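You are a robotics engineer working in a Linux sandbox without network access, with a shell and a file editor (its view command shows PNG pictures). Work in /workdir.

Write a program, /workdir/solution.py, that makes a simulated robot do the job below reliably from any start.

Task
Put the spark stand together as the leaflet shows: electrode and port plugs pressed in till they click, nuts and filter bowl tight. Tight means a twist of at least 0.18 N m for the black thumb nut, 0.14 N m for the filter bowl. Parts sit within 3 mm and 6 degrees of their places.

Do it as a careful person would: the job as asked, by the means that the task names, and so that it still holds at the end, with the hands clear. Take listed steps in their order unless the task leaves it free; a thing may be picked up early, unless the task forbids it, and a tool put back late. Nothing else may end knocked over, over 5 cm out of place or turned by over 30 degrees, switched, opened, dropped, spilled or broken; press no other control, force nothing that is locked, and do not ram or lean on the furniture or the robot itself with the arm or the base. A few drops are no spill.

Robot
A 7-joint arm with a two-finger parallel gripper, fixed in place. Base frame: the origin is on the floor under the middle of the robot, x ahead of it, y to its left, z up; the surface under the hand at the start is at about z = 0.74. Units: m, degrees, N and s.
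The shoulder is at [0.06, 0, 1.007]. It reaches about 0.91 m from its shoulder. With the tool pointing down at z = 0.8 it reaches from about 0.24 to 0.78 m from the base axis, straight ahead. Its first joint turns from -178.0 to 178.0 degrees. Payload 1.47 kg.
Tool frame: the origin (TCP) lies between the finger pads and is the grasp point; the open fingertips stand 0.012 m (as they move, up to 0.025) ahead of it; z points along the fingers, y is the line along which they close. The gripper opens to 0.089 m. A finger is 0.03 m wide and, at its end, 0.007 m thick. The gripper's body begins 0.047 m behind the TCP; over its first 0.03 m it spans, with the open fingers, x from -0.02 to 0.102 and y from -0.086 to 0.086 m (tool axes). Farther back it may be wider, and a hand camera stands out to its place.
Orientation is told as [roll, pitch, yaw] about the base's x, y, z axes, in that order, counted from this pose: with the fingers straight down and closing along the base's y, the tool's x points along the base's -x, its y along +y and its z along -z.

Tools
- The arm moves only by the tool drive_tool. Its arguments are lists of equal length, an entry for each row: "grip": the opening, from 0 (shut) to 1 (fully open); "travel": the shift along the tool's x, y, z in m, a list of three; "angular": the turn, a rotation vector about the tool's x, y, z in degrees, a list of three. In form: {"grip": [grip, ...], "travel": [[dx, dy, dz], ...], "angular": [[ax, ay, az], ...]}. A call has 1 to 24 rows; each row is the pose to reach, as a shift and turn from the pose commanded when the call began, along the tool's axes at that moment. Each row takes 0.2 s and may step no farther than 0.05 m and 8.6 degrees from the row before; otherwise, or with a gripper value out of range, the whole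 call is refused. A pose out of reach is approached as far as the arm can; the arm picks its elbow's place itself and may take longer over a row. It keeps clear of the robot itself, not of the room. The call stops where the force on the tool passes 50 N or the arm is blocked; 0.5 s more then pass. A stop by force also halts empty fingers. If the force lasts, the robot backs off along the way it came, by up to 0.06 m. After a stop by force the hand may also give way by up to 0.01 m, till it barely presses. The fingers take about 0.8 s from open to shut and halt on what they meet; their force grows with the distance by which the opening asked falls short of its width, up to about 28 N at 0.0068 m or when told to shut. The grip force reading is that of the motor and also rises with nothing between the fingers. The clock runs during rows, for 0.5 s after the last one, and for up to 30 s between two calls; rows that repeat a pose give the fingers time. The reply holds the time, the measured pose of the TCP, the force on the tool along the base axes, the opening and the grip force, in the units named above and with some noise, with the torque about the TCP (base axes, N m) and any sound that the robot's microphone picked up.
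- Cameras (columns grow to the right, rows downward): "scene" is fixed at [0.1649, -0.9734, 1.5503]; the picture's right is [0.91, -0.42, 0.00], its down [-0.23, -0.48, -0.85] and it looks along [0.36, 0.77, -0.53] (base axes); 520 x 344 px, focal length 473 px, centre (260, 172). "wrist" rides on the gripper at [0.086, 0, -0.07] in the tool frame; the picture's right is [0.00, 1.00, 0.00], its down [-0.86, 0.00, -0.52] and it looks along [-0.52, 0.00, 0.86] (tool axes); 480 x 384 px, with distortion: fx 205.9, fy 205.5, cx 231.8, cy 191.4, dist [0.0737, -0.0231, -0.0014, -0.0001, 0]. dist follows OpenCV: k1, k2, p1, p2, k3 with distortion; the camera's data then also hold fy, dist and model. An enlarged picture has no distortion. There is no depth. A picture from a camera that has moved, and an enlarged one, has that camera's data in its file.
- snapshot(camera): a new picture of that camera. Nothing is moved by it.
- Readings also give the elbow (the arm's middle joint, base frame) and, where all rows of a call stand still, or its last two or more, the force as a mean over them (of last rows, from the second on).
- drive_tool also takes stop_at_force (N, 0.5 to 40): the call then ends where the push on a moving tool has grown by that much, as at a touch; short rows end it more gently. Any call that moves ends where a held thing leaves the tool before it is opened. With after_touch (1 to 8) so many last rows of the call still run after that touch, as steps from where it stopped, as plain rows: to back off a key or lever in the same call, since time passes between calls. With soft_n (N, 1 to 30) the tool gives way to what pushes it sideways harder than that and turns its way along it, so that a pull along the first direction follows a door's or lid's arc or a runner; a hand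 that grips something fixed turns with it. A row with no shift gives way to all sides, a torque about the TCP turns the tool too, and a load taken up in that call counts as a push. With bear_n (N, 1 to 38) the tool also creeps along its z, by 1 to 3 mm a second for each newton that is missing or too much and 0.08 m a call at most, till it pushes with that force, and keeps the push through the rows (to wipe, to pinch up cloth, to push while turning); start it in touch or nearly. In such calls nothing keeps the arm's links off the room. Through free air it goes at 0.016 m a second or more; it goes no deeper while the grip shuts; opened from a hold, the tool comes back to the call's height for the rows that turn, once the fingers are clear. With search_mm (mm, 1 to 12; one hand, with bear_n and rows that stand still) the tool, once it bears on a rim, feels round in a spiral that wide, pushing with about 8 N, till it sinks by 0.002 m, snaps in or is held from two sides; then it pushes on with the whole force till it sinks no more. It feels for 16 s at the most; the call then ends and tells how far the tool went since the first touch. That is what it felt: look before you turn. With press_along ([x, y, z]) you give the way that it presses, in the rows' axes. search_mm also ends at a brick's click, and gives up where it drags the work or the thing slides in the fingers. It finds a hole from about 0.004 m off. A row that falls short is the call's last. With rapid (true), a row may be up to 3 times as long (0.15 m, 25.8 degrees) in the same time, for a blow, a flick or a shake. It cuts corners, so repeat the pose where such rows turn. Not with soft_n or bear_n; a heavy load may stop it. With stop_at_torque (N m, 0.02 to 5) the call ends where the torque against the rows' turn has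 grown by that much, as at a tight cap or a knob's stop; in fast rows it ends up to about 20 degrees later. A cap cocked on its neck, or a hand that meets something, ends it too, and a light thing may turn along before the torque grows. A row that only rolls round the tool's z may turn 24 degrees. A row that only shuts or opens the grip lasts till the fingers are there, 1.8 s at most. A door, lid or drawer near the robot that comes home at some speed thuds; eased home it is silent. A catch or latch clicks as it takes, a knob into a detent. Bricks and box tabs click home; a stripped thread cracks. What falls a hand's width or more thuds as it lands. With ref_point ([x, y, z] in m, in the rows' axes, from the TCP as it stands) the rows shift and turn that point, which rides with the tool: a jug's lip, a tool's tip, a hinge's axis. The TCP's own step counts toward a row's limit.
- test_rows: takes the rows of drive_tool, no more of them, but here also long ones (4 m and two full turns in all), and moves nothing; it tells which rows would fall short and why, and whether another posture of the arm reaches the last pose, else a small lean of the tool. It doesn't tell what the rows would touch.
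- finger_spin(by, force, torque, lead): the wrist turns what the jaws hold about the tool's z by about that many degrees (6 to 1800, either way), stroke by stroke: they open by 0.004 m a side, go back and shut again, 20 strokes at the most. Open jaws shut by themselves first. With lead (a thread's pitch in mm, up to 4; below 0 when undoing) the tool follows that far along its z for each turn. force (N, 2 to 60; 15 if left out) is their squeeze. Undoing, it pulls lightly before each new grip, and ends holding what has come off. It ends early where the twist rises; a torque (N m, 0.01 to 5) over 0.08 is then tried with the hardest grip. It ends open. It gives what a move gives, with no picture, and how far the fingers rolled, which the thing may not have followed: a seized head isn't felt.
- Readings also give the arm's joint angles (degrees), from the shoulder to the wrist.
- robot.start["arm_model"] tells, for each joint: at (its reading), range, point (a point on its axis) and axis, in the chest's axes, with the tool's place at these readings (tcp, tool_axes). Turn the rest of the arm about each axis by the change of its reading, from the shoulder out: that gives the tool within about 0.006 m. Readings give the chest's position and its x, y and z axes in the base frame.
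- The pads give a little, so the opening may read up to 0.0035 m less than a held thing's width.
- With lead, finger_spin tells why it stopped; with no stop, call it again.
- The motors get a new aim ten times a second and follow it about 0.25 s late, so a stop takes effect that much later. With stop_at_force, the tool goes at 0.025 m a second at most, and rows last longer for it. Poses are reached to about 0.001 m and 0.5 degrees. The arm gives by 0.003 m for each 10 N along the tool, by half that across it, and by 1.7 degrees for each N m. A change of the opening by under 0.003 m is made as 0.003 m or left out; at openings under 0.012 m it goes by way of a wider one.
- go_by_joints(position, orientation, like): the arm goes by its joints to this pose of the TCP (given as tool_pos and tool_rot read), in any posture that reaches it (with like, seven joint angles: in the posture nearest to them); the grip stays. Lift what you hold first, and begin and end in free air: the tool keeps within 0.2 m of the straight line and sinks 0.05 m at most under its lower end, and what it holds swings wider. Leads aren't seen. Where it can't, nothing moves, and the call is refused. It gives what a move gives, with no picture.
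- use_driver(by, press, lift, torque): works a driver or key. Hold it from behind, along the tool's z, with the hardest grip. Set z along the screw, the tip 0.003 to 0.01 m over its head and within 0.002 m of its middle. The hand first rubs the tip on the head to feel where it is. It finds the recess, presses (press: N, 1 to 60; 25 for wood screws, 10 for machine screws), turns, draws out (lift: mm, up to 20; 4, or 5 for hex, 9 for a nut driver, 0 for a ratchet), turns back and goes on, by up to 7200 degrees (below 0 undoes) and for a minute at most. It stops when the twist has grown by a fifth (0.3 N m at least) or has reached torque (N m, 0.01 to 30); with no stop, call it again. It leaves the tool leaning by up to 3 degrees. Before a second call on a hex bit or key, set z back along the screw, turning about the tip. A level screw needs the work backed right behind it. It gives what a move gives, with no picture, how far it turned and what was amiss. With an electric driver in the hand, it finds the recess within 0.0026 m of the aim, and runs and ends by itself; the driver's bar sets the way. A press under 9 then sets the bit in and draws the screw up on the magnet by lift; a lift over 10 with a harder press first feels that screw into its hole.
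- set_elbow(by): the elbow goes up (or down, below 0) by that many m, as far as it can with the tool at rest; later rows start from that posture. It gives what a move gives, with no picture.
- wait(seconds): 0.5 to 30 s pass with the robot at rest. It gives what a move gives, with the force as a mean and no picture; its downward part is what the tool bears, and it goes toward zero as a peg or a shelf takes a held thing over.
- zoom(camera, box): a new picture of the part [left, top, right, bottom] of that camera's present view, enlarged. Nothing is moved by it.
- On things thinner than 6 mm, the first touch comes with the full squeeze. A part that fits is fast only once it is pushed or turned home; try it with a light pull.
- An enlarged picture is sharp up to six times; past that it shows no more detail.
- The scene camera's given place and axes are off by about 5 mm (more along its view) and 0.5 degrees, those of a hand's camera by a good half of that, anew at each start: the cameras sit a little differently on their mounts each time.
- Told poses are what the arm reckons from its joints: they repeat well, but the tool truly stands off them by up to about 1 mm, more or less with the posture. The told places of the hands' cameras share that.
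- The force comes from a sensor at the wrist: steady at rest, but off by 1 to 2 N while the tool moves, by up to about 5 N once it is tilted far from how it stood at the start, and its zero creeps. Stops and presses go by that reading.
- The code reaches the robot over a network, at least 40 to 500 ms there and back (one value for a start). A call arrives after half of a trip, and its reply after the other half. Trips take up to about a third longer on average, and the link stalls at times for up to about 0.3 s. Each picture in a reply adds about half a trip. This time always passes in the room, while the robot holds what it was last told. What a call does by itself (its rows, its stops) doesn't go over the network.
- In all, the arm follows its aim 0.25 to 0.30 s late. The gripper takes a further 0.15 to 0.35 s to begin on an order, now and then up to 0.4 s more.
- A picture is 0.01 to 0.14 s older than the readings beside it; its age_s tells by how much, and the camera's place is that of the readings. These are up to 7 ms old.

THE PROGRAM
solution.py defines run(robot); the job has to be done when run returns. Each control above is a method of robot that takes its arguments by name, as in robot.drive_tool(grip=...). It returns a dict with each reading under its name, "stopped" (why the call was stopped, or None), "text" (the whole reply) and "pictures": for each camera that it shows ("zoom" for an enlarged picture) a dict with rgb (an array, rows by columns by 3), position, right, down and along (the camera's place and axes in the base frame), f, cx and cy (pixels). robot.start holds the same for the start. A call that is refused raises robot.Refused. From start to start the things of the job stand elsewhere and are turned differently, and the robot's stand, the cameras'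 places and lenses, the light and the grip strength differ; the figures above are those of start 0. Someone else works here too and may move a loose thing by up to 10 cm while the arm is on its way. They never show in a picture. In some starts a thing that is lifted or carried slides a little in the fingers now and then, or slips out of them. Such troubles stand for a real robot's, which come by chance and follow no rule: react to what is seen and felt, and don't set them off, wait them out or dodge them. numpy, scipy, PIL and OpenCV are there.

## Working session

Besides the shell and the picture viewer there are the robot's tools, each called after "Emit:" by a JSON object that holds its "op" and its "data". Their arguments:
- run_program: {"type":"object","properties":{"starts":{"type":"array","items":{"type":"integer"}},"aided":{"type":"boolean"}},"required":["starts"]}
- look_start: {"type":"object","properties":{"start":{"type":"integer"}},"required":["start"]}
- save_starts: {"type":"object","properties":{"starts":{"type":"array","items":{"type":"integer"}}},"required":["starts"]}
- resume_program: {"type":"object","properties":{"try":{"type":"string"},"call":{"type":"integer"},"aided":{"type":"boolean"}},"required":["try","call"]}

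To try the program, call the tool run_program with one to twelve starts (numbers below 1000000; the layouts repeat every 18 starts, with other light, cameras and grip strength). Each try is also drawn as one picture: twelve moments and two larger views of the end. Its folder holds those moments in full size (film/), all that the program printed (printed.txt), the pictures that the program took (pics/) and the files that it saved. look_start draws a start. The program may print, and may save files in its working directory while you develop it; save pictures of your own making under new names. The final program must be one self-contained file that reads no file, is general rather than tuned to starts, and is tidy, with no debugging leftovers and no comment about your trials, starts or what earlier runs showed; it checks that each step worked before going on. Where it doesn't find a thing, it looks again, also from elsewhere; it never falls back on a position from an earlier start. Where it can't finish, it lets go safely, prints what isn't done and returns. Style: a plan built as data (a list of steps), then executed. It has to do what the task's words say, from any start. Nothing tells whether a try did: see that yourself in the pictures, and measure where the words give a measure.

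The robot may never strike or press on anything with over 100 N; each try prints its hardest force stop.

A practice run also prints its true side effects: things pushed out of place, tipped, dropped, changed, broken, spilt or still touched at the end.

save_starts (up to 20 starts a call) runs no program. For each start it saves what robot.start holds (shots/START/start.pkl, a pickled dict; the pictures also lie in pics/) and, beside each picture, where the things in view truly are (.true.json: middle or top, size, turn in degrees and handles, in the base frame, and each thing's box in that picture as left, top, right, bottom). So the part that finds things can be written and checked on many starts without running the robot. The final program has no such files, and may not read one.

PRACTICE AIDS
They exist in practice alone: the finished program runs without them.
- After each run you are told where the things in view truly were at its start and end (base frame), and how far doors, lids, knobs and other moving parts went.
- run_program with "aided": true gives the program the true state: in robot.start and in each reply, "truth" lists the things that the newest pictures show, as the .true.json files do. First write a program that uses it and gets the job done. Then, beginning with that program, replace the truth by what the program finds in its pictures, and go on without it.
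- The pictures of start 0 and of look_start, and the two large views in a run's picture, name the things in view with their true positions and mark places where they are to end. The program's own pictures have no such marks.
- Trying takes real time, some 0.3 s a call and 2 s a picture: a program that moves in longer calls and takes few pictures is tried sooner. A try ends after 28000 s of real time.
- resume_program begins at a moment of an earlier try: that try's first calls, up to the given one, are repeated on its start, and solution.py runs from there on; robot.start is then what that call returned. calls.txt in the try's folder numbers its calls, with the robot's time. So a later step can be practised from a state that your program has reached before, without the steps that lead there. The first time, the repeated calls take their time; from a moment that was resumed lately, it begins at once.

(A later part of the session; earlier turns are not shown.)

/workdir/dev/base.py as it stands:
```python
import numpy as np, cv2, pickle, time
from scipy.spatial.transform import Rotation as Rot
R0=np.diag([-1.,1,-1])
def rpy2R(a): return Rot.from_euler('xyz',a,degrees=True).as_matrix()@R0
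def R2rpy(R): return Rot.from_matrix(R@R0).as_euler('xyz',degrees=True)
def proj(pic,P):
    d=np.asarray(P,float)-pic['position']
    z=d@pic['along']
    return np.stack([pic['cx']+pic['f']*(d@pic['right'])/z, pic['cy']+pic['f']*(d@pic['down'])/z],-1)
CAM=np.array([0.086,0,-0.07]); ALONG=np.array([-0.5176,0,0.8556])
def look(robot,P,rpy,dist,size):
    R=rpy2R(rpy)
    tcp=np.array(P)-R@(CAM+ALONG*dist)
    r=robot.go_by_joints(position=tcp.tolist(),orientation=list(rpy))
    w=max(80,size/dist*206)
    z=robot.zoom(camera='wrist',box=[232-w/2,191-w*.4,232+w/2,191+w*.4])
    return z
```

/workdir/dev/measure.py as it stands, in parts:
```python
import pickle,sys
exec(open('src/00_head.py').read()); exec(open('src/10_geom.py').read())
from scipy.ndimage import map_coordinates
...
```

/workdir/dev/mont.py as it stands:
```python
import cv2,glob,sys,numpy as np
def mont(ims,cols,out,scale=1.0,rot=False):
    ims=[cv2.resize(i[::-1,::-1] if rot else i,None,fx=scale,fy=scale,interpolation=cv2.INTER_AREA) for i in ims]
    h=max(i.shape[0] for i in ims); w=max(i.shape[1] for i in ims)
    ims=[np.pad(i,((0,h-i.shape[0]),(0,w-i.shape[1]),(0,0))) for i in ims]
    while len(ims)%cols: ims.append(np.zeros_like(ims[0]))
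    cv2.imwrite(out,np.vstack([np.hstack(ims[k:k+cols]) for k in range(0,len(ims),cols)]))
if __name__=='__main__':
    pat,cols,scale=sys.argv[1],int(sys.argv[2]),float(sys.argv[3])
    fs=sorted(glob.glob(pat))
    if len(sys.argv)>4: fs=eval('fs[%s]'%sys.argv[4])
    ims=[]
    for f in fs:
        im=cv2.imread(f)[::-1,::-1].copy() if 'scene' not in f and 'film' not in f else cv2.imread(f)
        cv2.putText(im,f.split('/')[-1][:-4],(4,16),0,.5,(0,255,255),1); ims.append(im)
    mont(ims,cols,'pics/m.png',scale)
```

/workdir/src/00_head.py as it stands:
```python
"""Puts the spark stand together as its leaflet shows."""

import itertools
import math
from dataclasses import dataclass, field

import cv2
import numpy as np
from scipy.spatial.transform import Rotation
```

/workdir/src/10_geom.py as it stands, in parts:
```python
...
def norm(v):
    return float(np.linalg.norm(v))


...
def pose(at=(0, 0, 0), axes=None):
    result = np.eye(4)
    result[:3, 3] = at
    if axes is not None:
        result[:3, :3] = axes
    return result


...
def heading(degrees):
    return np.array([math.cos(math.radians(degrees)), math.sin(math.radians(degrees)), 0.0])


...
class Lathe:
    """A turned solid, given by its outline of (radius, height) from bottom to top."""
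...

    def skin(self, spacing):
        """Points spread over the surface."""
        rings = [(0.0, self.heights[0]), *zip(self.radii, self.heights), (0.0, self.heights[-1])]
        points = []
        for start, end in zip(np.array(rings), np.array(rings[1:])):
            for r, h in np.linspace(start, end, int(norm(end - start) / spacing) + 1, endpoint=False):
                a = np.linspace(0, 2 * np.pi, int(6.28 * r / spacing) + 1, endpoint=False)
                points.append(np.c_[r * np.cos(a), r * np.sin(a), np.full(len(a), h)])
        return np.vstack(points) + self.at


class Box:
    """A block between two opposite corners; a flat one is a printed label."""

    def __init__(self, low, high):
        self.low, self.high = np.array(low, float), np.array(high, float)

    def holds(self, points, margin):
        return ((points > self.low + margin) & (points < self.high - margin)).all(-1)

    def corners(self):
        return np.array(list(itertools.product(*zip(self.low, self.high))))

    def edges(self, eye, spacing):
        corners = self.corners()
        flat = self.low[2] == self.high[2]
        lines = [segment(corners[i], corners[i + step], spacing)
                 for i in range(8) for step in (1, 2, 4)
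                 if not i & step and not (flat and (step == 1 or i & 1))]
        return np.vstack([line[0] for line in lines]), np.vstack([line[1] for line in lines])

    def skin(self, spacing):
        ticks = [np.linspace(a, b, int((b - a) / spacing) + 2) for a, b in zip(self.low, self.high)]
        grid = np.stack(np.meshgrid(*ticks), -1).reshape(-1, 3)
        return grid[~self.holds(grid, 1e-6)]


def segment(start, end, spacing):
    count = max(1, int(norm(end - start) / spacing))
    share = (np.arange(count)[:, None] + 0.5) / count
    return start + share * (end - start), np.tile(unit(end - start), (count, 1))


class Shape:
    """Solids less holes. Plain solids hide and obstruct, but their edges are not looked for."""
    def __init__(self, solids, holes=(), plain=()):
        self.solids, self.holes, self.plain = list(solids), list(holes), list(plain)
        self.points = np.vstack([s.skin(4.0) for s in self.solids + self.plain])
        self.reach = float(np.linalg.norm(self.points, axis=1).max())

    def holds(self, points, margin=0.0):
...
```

View /workdir/pics/m.png

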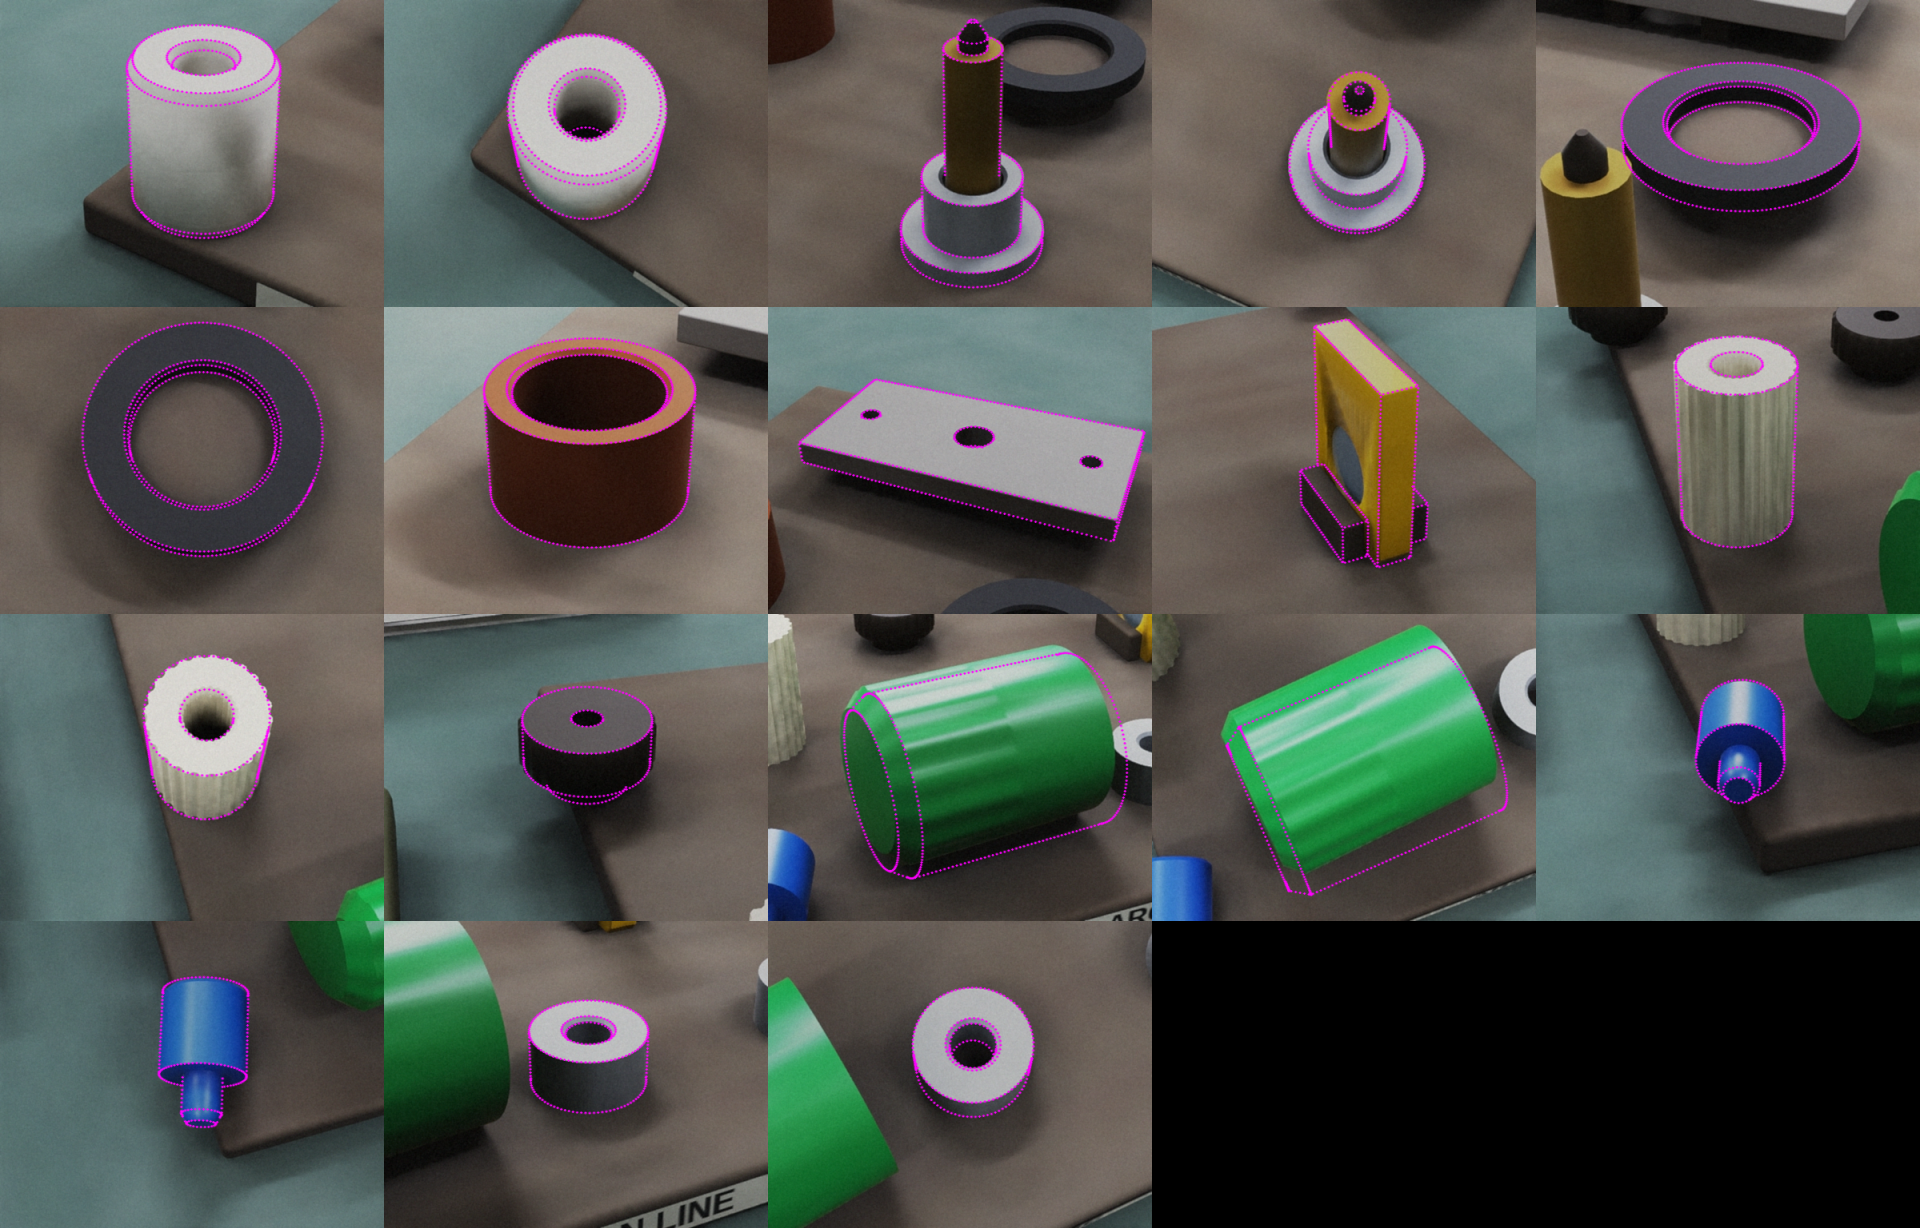

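```bash
cd /workdir; python3 - <<'E'
import pickle,cv2,sys,json,numpy as np
sys.path.insert(0,'dev')
from mont import mont
ims=[]
for s in range(18):
    d=pickle.load(open(f'shots/{s}/start.pkl','rb'))
    w=d['pictures']['wrist']; sc=d['pictures']['scene']
    lf=[t for c in('scene','wrist') for t in json.load(open(f'shots/{s}/pics/000_{c}.true.json'))['things'] if 'leaf' in t['name']]
    print(s,d['tool_pos'],d['tool_rot'],[round(a) for a in d['joint angles']],d['chest position'][2],w['f'],w['cx'],w['cy'],np.round(sc['position'],2),sc['f'],[(t['centre'],t['size'],t['yaw']) for t in lf[:1]])
    ims.append(w['rgb'][::-1,::-1,::-1])
mont(ims,6,'pics/m.png',0.62)
E
```

```text
0 [0.4546, 0.0878, 1.0054] [0.0, 0.0, -0.1] [94, -42, -63, 122, -37, 82, -136] 1.0069 205.9 231.8 191.4 [ 0.16 -0.97  1.55] 472.6 []
1 [0.4599, -0.2713, 1.0007] [0.0, 0.0, 0.0] [-28, 1, -6, 110, 0, 69, 146] 1.007 205.9 231.8 191.4 [0.29 0.52 1.46] 395.1 []
2 [0.4755, -0.0189, 1.0612] [0.0, -0.1, 0.0] [83, -41, -62, 112, -35, 90, -152] 1.007 205.9 231.8 191.4 [0.08 0.73 1.8 ] 472.6 []
3 [0.4713, 0.2501, 0.9935] [-0.1, 0.0, -0.1] [23, 1, 9, 111, 0, 68, -148] 1.007 205.9 231.8 191.4 [ 0.2  -0.54  1.47] 468.8 []
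4 [0.4524, -0.0994, 1.0492] [-0.1, 0.0, 0.0] [-99, -44, 60, 116, 37, 90, 133] 1.0069 205.9 231.8 191.4 [0.1  0.54 1.52] 430.5 []
5 [0.4315, -0.0392, 1.0764] [0.0, -0.1, 0.0] [74, -47, -53, 117, -36, 95, -152] 1.007 205.9 231.8 191.4 [0.12 1.01 1.5 ] 472.6 []
6 [0.4411, -0.1407, 1.0145] [0.0, 0.0, -0.1] [-104, -45, 63, 121, 39, 85, 126] 1.007 205.9 231.8 191.4 [ 0.18 -0.72  1.38] 472.6 []
7 [0.3671, 0.1369, 1.0933] [0.0, -0.1, -0.2] [64, -33, -29, 122, -15, 88, -140] 1.0068 205.9 231.8 191.4 [ 0.26 -0.88  1.62] 472.6 []
8 [0.4326, 0.1355, 1.0281] [0.0, 0.0, 0.0] [93, -36, -57, 122, -30, 81, -134] 1.0069 205.9 231.8 191.4 [ 0.08 -0.7   1.76] 472.6 []
9 [0.4398, -0.1447, 1.0539] [0.0, 0.0, 0.0] [-104, -42, 60, 115, 35, 89, 128] 1.0068 205.9 231.8 191.4 [0.1  0.72 1.84] 472.6 []
10 [0.2205, -0.3168, 1.0687] [0.0, -0.1, 0.0] [-61, -24, -2, 124, -1, 80, 118] 1.0071 205.9 231.8 191.4 [0.19 0.4  1.59] 363.5 []
11 [0.2167, -0.2887, 1.0042] [0.1, -0.1, 0.0] [-62, -29, 1, 138, 0, 71, 118] 1.0069 205.9 231.8 191.4 [ 0.2  -0.51  1.55] 377.7 []
12 [0.3424, -0.3577, 1.0506] [0.0, 0.0, 0.0] [-51, -5, -1, 108, 0, 76, 128] 1.0071 205.9 231.8 191.4 [0.17 0.42 1.52] 375.9 []
13 [0.4348, -0.0384, 1.069] [0.0, 0.0, -0.1] [75, -47, -54, 117, -36, 94, -151] 1.0071 205.9 231.8 191.4 [0.33 0.46 1.58] 392.4 []
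14 [0.4229, -0.0353, 1.0852] [0.0, 0.0, 0.0] [74, -47, -51, 116, -35, 96, -151] 1.0071 205.9 231.8 191.4 [0.07 0.53 1.54] 435.1 []
15 [0.4337, -0.3114, 1.05] [0.0, 0.0, 0.0] [-37, 1, -3, 102, 0, 77, 140] 1.0069 205.9 231.8 191.4 [0.   0.87 1.71] 472.6 []
16 [0.517, -0.037, 1.0338] [0.0, 0.0, -0.1] [90, -37, -74, 108, -35, 85, -157] 1.0071 205.9 231.8 191.4 [ 0.16 -0.52  1.55] 472.6 [([0.856, -0.003, 0.873], [0.42, 0.193, 0.265], -93.0)]
17 [0.4649, -0.2626, 1.0124] [0.0, 0.0, 0.0] [-30, 1, -4, 108, 0, 71, 147] 1.0069 205.9 231.8 191.4 [-0.31 -0.72  1.41] 383.7 []
```

View /workdir/pics/m.png

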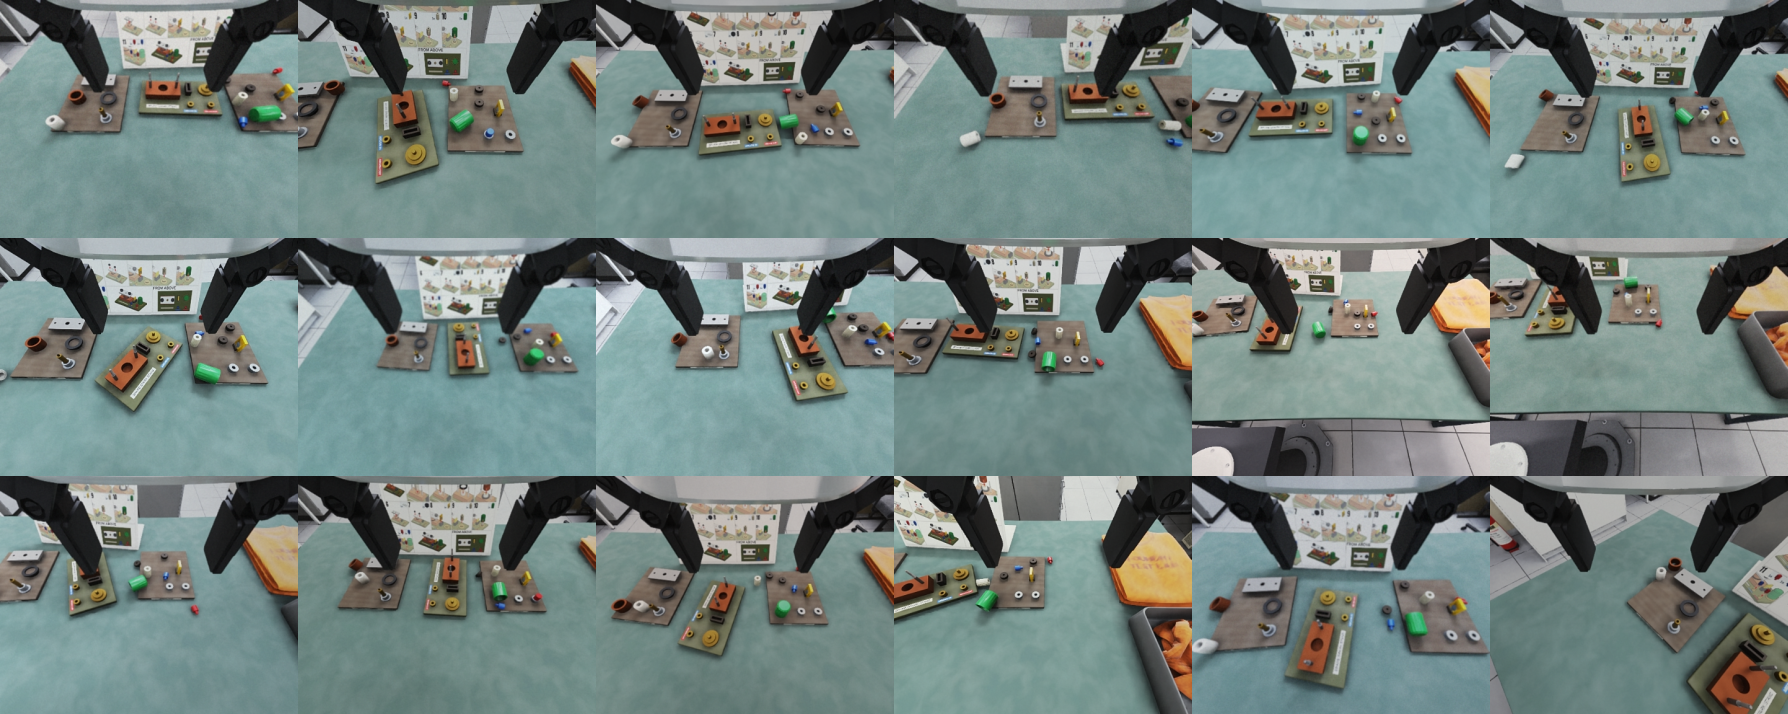

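```bash
cd /workdir; cat dev/base.py > solution.py; cat >> solution.py <<'E'
def run(robot):
    S={'r':robot.start}
    def show(t,r): print(t,r['tool_pos'],r['tool_rot'],[round(a) for a in r['joint angles']],r['stopped'],r.get("joints allow a turn about the tool's z of"),r['clock'])
    def rows(P,R,yaw=None):
        r=S['r'];R0_=rpy2R(r['tool_rot']);d=R0_.T@(np.array(P)-r['tool_pos'])
        rv=Rot.from_matrix(R0_.T@R).as_rotvec(degrees=True) if yaw is None else np.array([0,0,-yaw])
        n=int(max(np.linalg.norm(d)/.045,np.linalg.norm(rv)/8))+1
        return dict(grip=[1]*n,travel=[(d*(i+1)/n).tolist() for i in range(n)],angular=[(rv*(i+1)/n).tolist() for i in range(n)])
    def go(P,rpy):
        t=time.time();S['r']=robot.drive_tool(**rows(P,rpy2R(rpy)));show('%s %s %.1f'%(P,rpy,time.time()-t),S['r'])
    t=robot.test_rows(**rows([.5,0,.95],None,120));print({k:v for k,v in t.items() if k!='text'})
    t=robot.test_rows(**rows([.5,0,.95],None,-120));print({k:v for k,v in t.items() if k!='text'})
    t=robot.test_rows(grip=[1,1],travel=[[-.3,0,0],[-.6,0,0]],angular=[[0,0,0]]*2);print(t['text'])
    for y in (-40,-90,-180,-270,-330,-360,-390,-330,-180): go([.5,0,.92],[0,0,y])
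    go([.4,0,.80],[0,55,180]);go([.4,0,.80],[0,-35,180]);go([.38,0,.85],[0,0,90]);go([.38,0,.8],[0,55,90]);go([.38,0,.8],[0,-35,90]);go([.6,0,.92],[0,0,120])
    for d in (.0003,.0003,-.0003,-.0003,.001,-.001):
        r=robot.drive_tool(grip=[1],travel=[[d,d,0]],angular=[[0,0,0]]);show(d,r)
    show('w',robot.wait(seconds=1))
    r=robot.go_by_joints(position=[.5,0,.95],orientation=[0,0,0],like=[0,0,0,100,0,80,170]);show('j',r)
    r=robot.go_by_joints(position=[.5,0,.95],orientation=[0,0,180],like=[0,0,0,100,0,80,0]);show('j',r)
E
```

```text
(no output)
```

Emit:
{"op": "run_program", "data": {"starts": [0]}}

```text
start 0: the program ran to its end; ended at 54 s after 27 calls; force stops 0; side effects: none; picture: runs/006_start0/film.png
truly, at the start (base frame, m): spark stand base middle [0.647, 0.01, 0.788], turned -92.0 degrees; ceramic insulator middle [0.54, 0.353, 0.767], turned -96.0 degrees; sealing ring middle [0.632, 0.233, 0.762], turned -91.0 degrees; copper chamber ring middle [0.634, 0.328, 0.762], turned -91.0 degrees; sample table plate middle [0.71, 0.277, 0.764], turned -91.0 degrees; window slide middle [0.64, -0.3, 0.771], turned -90.0 degrees; filter cartridge middle [0.62, -0.167, 0.768], turned -56.0 degrees; brass electrode middle [0.562, 0.23, 0.779], turned -91.0 degrees; black thumb nut middle [0.672, -0.222, 0.757], turned 37.0 degrees; black thumb nut middle [0.712, -0.158, 0.757], turned -8.0 degrees; filter bowl middle [0.565, -0.21, 0.771], turned 4.0 degrees; blue port plug middle [0.544, -0.156, 0.759], turned 72.0 degrees; red port plug middle [0.752, -0.341, 0.759], turned 21.0 degrees; electrode rest middle [0.562, 0.23, 0.759], turned -91.0 degrees; spark chamber board middle [0.638, 0.278, 0.75], turned -91.0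 degrees; plug stand middle [0.565, -0.262, 0.756], turned -90.0 degrees
truly, at the end (base frame, m): spark stand base middle [0.647, 0.01, 0.788], turned -92.0 degrees; ceramic insulator middle [0.54, 0.353, 0.767], turned -96.0 degrees; sealing ring middle [0.632, 0.233, 0.762], turned -91.0 degrees; sample table plate middle [0.71, 0.277, 0.764], turned -91.0 degrees; window slide middle [0.64, -0.3, 0.771], turned -90.0 degrees; filter cartridge middle [0.62, -0.167, 0.768], turned -56.0 degrees; brass electrode middle [0.562, 0.23, 0.779], turned -91.0 degrees; black thumb nut middle [0.672, -0.222, 0.757], turned 37.0 degrees; black thumb nut middle [0.712, -0.158, 0.757], turned -8.0 degrees; filter bowl middle [0.565, -0.21, 0.771], turned 4.0 degrees; blue port plug middle [0.544, -0.156, 0.759], turned 72.0 degrees; red port plug middle [0.752, -0.341, 0.759], turned 21.0 degrees; electrode rest middle [0.562, 0.23, 0.759], turned -91.0 degrees; plug stand middle [0.565, -0.262, 0.756], turned -90.0 degrees; argon line board middle [0.64, -0.25, 0.75], turned -90.0 degrees; spark chamber board middle [0.638, 0.278, 0.75], turned -91.0 degrees
0, 0.92] [0, 0, -270] 2.2 [0.5001, -0.0004, 0.9201] [0.1, -0.1, 90.2] [57, -4, -57, 128, -4, 55, 93] None [80.0, -310.0] 10.2
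[0.5, 0, 0.92] [0, 0, -330] 1.3 [0.5002, -0.0004, 0.9199] [0.0, -0.1, 30.0] [51, -4, -50, 128, -4, 55, 153] None [20.0, -360.0] 12.4
[0.5, 0, 0.92] [0, 0, -360] 2.0 [0.4999, 0.0001, 0.9196] [0.1, -0.1, -0.1] [-70, -7, 68, 128, 8, 55, 174] None [40.0, -350.0] 15.8
[0.5, 0, 0.92] [0, 0, -390] 0.9 [0.5, -0.0001, 0.9203] [-0.2, 0.2, -29.9] [-94, -44, 81, 124, 46, 72, 175] None [10.0, -360.0] 17.4
[0.5, 0, 0.92] [0, 0, -330] 1.4 [0.5002, 0.0001, 0.9199] [0.1, 0.1, 29.9] [-91, -33, 82, 125, 36, 65, 122] None [70.0, -320.0] 19.8
[0.5, 0, 0.92] [0, 0, -180] 2.9 [0.4999, 0.0008, 0.9207] [0.0, 0.1, -180.0] [-66, -6, 65, 128, 7, 55, -5] None [220.0, -170.0] 24.2
[0.4, 0, 0.8] [0, 55, 180] 1.9 [0.4045, -0.0006, 0.806] [0.2, 52.1, -179.7] [23, 31, -23, 178, -5, -79, 12] None [180.0, -10.0] 27.2
[0.4, 0, 0.8] [0, -35, 180] 2.1 [0.4003, -0.0007, 0.8006] [0.0, -35.1, 180.0] [-30, 22, 31, 122, -10, 74, 9] None [170.0, -230.0] 30.2
[0.38, 0, 0.85] [0, 0, 90] 1.9 [0.3801, 0.0003, 0.8487] [-0.1, -0.1, 89.8] [-33, -21, 34, 156, 18, 43, 77] None [130.0, -270.0] 33.3
[0.38, 0, 0.8] [0, 55, 90] 1.4 [0.3804, -0.0001, 0.8009] [-0.3, 54.9, 89.8] [-81, -35, 112, 145, -20, 51, 134] None [90.0, -330.0] 35.4
[0.38, 0, 0.8] [0, -35, 90] 2.0 [0.3797, 0.0013, 0.7993] [0.3, -35.2, 90.1] [-38, 1, 20, 150, 44, 51, 36] None [130.0, -210.0] 38.4
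[0.6, 0, 0.92] [0, 0, 120] 1.4 [0.5998, -0.0017, 0.921] [0.2, 0.2, 119.6] [-21, 17, 23, 105, -8, 60, 66] None [110.0, -270.0] 40.3
0.0003 [0.5996, -0.0012, 0.9203] [0.1, 0.2, 119.6] [-21, 17, 23, 105, -8, 60, 66] None [110.0, -270.0] 41.1
0.0003 [0.5992, -0.002, 0.9201] [0.1, 0.2, 119.5] [-21, 17, 23, 105, -8, 60, 66] None [110.0, -270.0] 42.0
-0.0003 [0.5997, -0.0012, 0.9204] [0.1, 0.2, 119.6] [-21, 17, 23, 105, -8, 60, 66] None [110.0, -270.0] 42.9
-0.0003 [0.5997, -0.0012, 0.9203] [0.1, 0.2, 119.6] [-21, 17, 23, 105, -8, 60, 66] None [110.0, -270.0] 43.7
0.001 [0.5991, -0.0022, 0.9203] [0.1, 0.2, 119.5] [-21, 17, 23, 105, -8, 60, 66] None [110.0, -270.0] 44.6
-0.001 [0.5996, -0.0009, 0.9205] [0.1, 0.2, 119.6] [-21, 17, 23, 105, -8, 60, 66] None [110.0, -270.0] 45.4
w [0.5995, -0.001, 0.9204] [0.1, 0.2, 119.6] [-21, 17, 23, 105, -8, 60, 66] None None 47.1
j [0.4998, -0.0, 0.9498] [0.2, -0.1, 0.1] [-49, -7, 48, 125, 6, 60, 175] None None 50.1
j [0.5004, 0.0003, 0.9504] [0.3, 0.0, 179.8] [-5, -4, 6, 125, 0, 60, 0] None None 54.4
```

```bash
cd /workdir; head -8 runs/006_start0/printed.txt | cut -c1-700
```

```text
{'stopped': None, 'would fall short': 'row 9, 10, 11, 12, 13, 14, 15, 16 (row 9: joint 7 at its end (1 is at the shoulder); short by 0.006 m and 7.0 degrees; another posture of the arm reaches the last pose)', 'pictures': {}}
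{'stopped': None, 'every row is in reach': '', 'pictures': {}}
would fall short: row 1, 2 (row 1: joint 1 at its end (1 is at the shoulder); short by 0.024 m and 0.0 degrees; no clear posture reaches the last pose from here)
[0.5, 0, 0.92] [0, 0, -40] 1.0 [0.5003, -0.0002, 0.9198] [-0.1, -0.1, -40.2] [92, -34, -82, 125, -38, 66, -111] None [310.0, -80.0] 2.0
[0.5, 0, 0.92] [0, 0, -90] 1.2 [0.4997, 0.0013, 0.9199] [0.0, -0.1, -89.7] [87, -21, -81, 127, -25, 59, -71] None [260.0, -130.0] 4.1
[0.5, 0, 0.92] [0, 0, -180] 1.7 [0.5, -0.0005, 0.9203] [0.0, 0.1, 179.8] [70, -7, -69, 128, -8, 55, 7] None [170.0, -220.0] 7.1
[0.5, 0, 0.92] [0, 0, -270] 2.2 [0.5001, -0.0004, 0.9201] [0.1, -0.1, 90.2] [57, -4, -57, 128, -4, 55, 93] None [80.0, -310.0] 10.2
[0.5, 0, 0.92] [0, 0, -330] 1.3 [0.5002, -0.0004, 0.9199] [0.0, -0.1, 30.0] [51, -4, -50, 128, -4, 55, 153] None [20.0, -360.0] 12.4
```

```bash
cd /workdir/src; python3 - <<'E'
s=open('10_geom.py').read()
a=s.index('    def skin(self, spacing):\n        """Points spread'); b=s.index('class Box:')
s=s[:a]+'''    def pieces(self):
        """Point sets whose convex hulls together make up the solid."""
        around = np.array([heading(a) for a in range(0, 360, 15)])
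        rings = [self.at + r * around + h * Z for r, h in zip(self.radii, self.heights)]
        return [np.vstack(rings[i:i + 2]) for i in np.flatnonzero(np.diff(self.heights) > 0)]


'''+s[b:]
s=s.replace('''    def corners(self):
        return np.array(list(itertools.product(*zip(self.low, self.high))))
''','''    def pieces(self):
        return [np.array(list(itertools.product(*zip(self.low, self.high))))]
''').replace("corners = self.corners()","corners = self.pieces()[0]")
s=s.replace('''        self.points = np.vstack([s.skin(4.0) for s in self.solids + self.plain])
        self.reach = float(np.linalg.norm(self.points, axis=1).max())
''','''        self.pieces = [piece for s in self.solids + self.plain for piece in s.pieces()]
        self.points = np.vstack(self.pieces)
        self.middle = (self.points.min(0) + self.points.max(0)) / 2
        self.reach = float(np.linalg.norm(self.points - self.middle, axis=1).max())
''')
s=s.replace('''def segment(start''','''def block(x, y, length, width, bottom, top):
    return Box((x - length / 2, y - width / 2, bottom), (x + length / 2, y + width / 2, top))


def rod(radius, bottom, top, x=0.0, y=0.0):
    return Lathe([(radius, bottom), (radius, top)], (x, y, 0))


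def segment(start''')
open('10_geom.py','w').write(s)
E
cat > 20_things.py <<'E'
# ---------------------------------------------------------------------------
# What the things look like. Each has its origin under its middle, z up.
# ---------------------------------------------------------------------------

TABLE_HEIGHT = 740.0
BORE, STUDS, SLOT, FILTER_HEAD = (-52, 12), ((-92, 12), (-12, 12)), (30, 22), (88, 24)
PORT_IN, PORT_OUT = (32, -40), (92, -40)

BASE = Shape(
    [block(*BORE, 107.6, 57.6, 16, 40), block(*SLOT, 17.7, 41.5, 16, 36.1),
     Lathe([(23.7, 16), (23.7, 23.9), (15.2, 23.9), (15.2, 31.3), (4.45, 31.3), (4.45, 41.7), (3.5, 43.2)],
           (*FILTER_HEAD, 0)),
     *[Lathe([(4.35, 40), (4.35, 68.4), (2.9, 68.4), (2.9, 94.4), (2.3, 95.3)], (*at, 0)) for at in STUDS],
     *[rod(9, 16, 28.2, *at) for at in (PORT_IN, PORT_OUT)],
     *[block(at[0], -58, 40.1, 9.15, 16.4, 16.4) for at in (PORT_IN, PORT_OUT)],
     block(-52, -43, 100.3, 12.4, 16.4, 16.4)],
    holes=[rod(15.2, 22.3, 40, *BORE), block(*SLOT, 8.6, 32.5, 16, 36.1),
           *[Lathe([(4.1, 16), (4.1, 27.3), (5.0, 28.2)], (*at, 0)) for at in (PORT_IN, PORT_OUT)]],
    plain=[block(0, 0, 250, 140, 0, 16)])

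BOARD_THICKNESS = 10.0
BOARD = block(0, 0, 190, 230, 0, BOARD_THICKNESS)
CHAMBER_BOARD = Shape([BOARD, Lathe([(16, 10), (16, 14), (11, 14), (11, 28)], (50, -75, 0))],
                      plain=[rod(18, 10, 20, 45, -5), block(0, 72, 80, 30, 10, 20)])
ARGON_BOARD = Shape([BOARD, rod(12, 10, 22, 12, -75), rod(12, 10, 22, 67, -75)],
                    plain=[block(43, 0, 6, 24, 10, 20), block(57, 0, 6, 24, 10, 20)])

SHEET_SIZE, SHEET_SLOPE = (420.0, 297.0), 63.0
LEAFLET = Shape([Box((-210, y, 0), (210, y + 9, (y + 9) * math.tan(math.radians(SHEET_SLOPE))))
                 for y in range(0, 135, 9)] + [Box((-210, 135, 0), (210, 195, 10))])


@dataclass(frozen=True, eq=False)
class Kind:
    """A kind of loose part."""

    name: str
    shape: Shape
    colour: str
    widths: tuple           # across its x and y where it is gripped; one value if it is round
    waist: tuple            # the heights between which it can be gripped
    tip: float              # where the fingertips best end when it is taken from above
    either_end: bool = False

    @property
    def round(self):
        return len(self.widths) == 1

    @property
    def height(self):
        return float(self.shape.points[:, 2].max())


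def bore(radius, height, flare, depth):
    return Lathe([(radius + flare, 0), (radius, depth), (radius, height - depth), (radius + flare, height)])


PLUG_SHAPE = Shape([Lathe([(3, 0), (4, 2), (4, 10), (9, 10), (9, 28)])])
INSULATOR = Kind("ceramic insulator",
                 Shape([Lathe([(13.9, 0), (15, 2), (15, 32), (13.9, 34)])], [bore(6.2, 34, 1.0, 1.8)]),
                 "white", (30,), (2, 32), 20, either_end=True)
ELECTRODE = Kind("brass electrode",
                 Shape([Lathe([(5.9, 0), (5.9, 45), (3, 45), (3, 47.6), (0.75, 51)])]),
                 "brass", (12,), (2, 45), 35)
SEAL = Kind("sealing ring", Shape([rod(25, 0, 5)], [bore(15.5, 5, 0.85, 0.9)]),
            "black", (50,), (0, 5), 0.5, either_end=True)
CHAMBER_RING = Kind("copper chamber ring", Shape([rod(20.9, 0, 24)], [bore(15.4, 24, 1.0, 1.0)]),
                    "copper", (42,), (0, 24), 6, either_end=True)
PLATE = Kind("sample table plate",
             Shape([block(0, 0, 105.8, 51.8, 0, 8)], [rod(6.7, 0, 8), rod(3.4, 0, 8, -40), rod(3.4, 0, 8, 40)]),
             "white", (106, 52), (0, 8), -3, either_end=True)
NUT = Kind("black thumb nut",
           Shape([Lathe([(8.5, 0), (8.5, 5), (13.2, 5), (13.2, 15)])], [rod(3.2, 0, 15)]),
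           "black", (27.5,), (5, 15), 3)
SLIDE = Kind("window slide", Shape([block(0, 0, 7.9, 31.9, 0, 42)]), "yellow", (8, 32), (0, 42), 24)
CARTRIDGE = Kind("filter cartridge", Shape([rod(11.8, 0, 36)], [rod(5, 0, 36)]),
                 "white", (23.5,), (0, 36), 14, either_end=True)
BOWL = Kind("filter bowl", Shape([Lathe([(21, 0), (21, 49), (18, 53)])], [rod(16, 0, 48)]),
            "green", (42,), (0, 49), 27)
BLUE_PLUG = Kind("blue port plug", PLUG_SHAPE, "blue", (18,), (10, 28), 12)
RED_PLUG = Kind("red port plug", PLUG_SHAPE, "red", (18,), (10, 28), 12)

FULL_OPENING = 88.9
PAD_WIDTH, PAD_LENGTH = 30.0, 37.0
CAMERA_ON_TOOL = pose((86, 0, -70), np.array([[0, -0.8556, -0.5176], [1, 0, 0], [0, -0.5176, 0.8556]]))


def fingertip(opening):
    """How far the fingertips stand ahead of the TCP: their links swing forward as they close."""
    return math.sqrt(55.0 ** 2 - (opening / 2 - 9) ** 2) - 30.0


def finger_boxes(opening):
    tip, inner = fingertip(opening), opening / 2
    spans = [(16, 7, tip - 40, tip), (12, 13, tip - 45, tip - 12), (13, 22, tip - 50, tip - 31),
             (13, 33, tip - 65, tip - 45), (13, 42, tip - 80, tip - 54)]
    return [Box((-half, min(side * inner, side * (inner + thick)), back),
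                (half, max(side * inner, side * (inner + thick)), front))
            for half, thick, back, front in spans for side in (-1, 1)]


HAND_BODY = [Box((-24, -52, -85), (24, 52, -47)), Box((-40, -55, -150), (40, 55, -85)),
             Box((-60, -22, -140), (-36, 22, -82))]
CAMERA_BODY = [Box((70, -15, -100), (103, 15, -61)), Box((30, -6, -135), (85, 6, -90))]


@functools.lru_cache(maxsize=None)
def hand_skin(opening):
    """Points spread over the hand at a (whole) opening."""
    return np.vstack([box.skin(4.0 if i < 4 else 7.0) for i, box in enumerate(finger_boxes(opening))]
                     + [box.skin(9.0) for box in HAND_BODY + CAMERA_BODY])
E
sed -i 's/^import itertools/import functools\nimport itertools/' 00_head.py
cd ..; cat > /tmp/k.py <<'E'
import pickle,numpy as np
d=pickle.load(open('/workdir/shots/1/start.pkl','rb'));m=d['arm_model'];print(m)
P=np.array(m['point']);A=np.array(m['axis'])
from scipy.spatial.transform import Rotation as R
for q in range(0,60,5):
    w=R.from_rotvec(A[3]*np.radians(q-m['at'][3])).apply(P[4]-P[3])+P[3]
    print(q,np.linalg.norm(w-P[0]).round(4),end='; ')
E
python3 /tmp/k.py
```

```text
{'at': [-28.34, 1.44, -5.89, 109.66, 0.17, 68.93, 145.69], 'range': [[-175.0, 175.0], [-116.0, 118.0], [-175.0, 175.0], [-3.0, 181.0], [-175.0, 175.0], [-95.0, 178.0], [-175.0, 175.0]], 'point': [[0.06, 0.0, 0.0], [0.06, 0.0, 0.0], [0.0665, -0.0035, 0.2929], [0.1099, -0.033, 0.2916], [0.3971, -0.2286, 0.2406], [0.3971, -0.2286, 0.2406], [0.4598, -0.2714, 0.1436]], 'axis': [[0.0, 0.0, 1.0], [0.4748, 0.8801, 0.0], [0.0222, -0.012, 0.9997], [0.5626, 0.8268, -0.0026], [0.7708, -0.5256, -0.36], [0.5635, 0.8262, 0.0002], [-0.0003, 0.0004, -1.0]], 'slides': [False, False, False, False, False, False, False], 'tcp': [0.4598, -0.2713, -0.0062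], 'tool_axes': [[-1.0, -0.0003, 0.0003], [-0.0003, 1.0, 0.0004], [-0.0003, 0.0004, -1.0]]}
0 0.636; 5 0.641; 10 0.6448; 15 0.6473; 20 0.6487; 25 0.6488; 30 0.6476; 35 0.6453; 40 0.6417; 45 0.6369; 50 0.631; 55 0.6238; 
```

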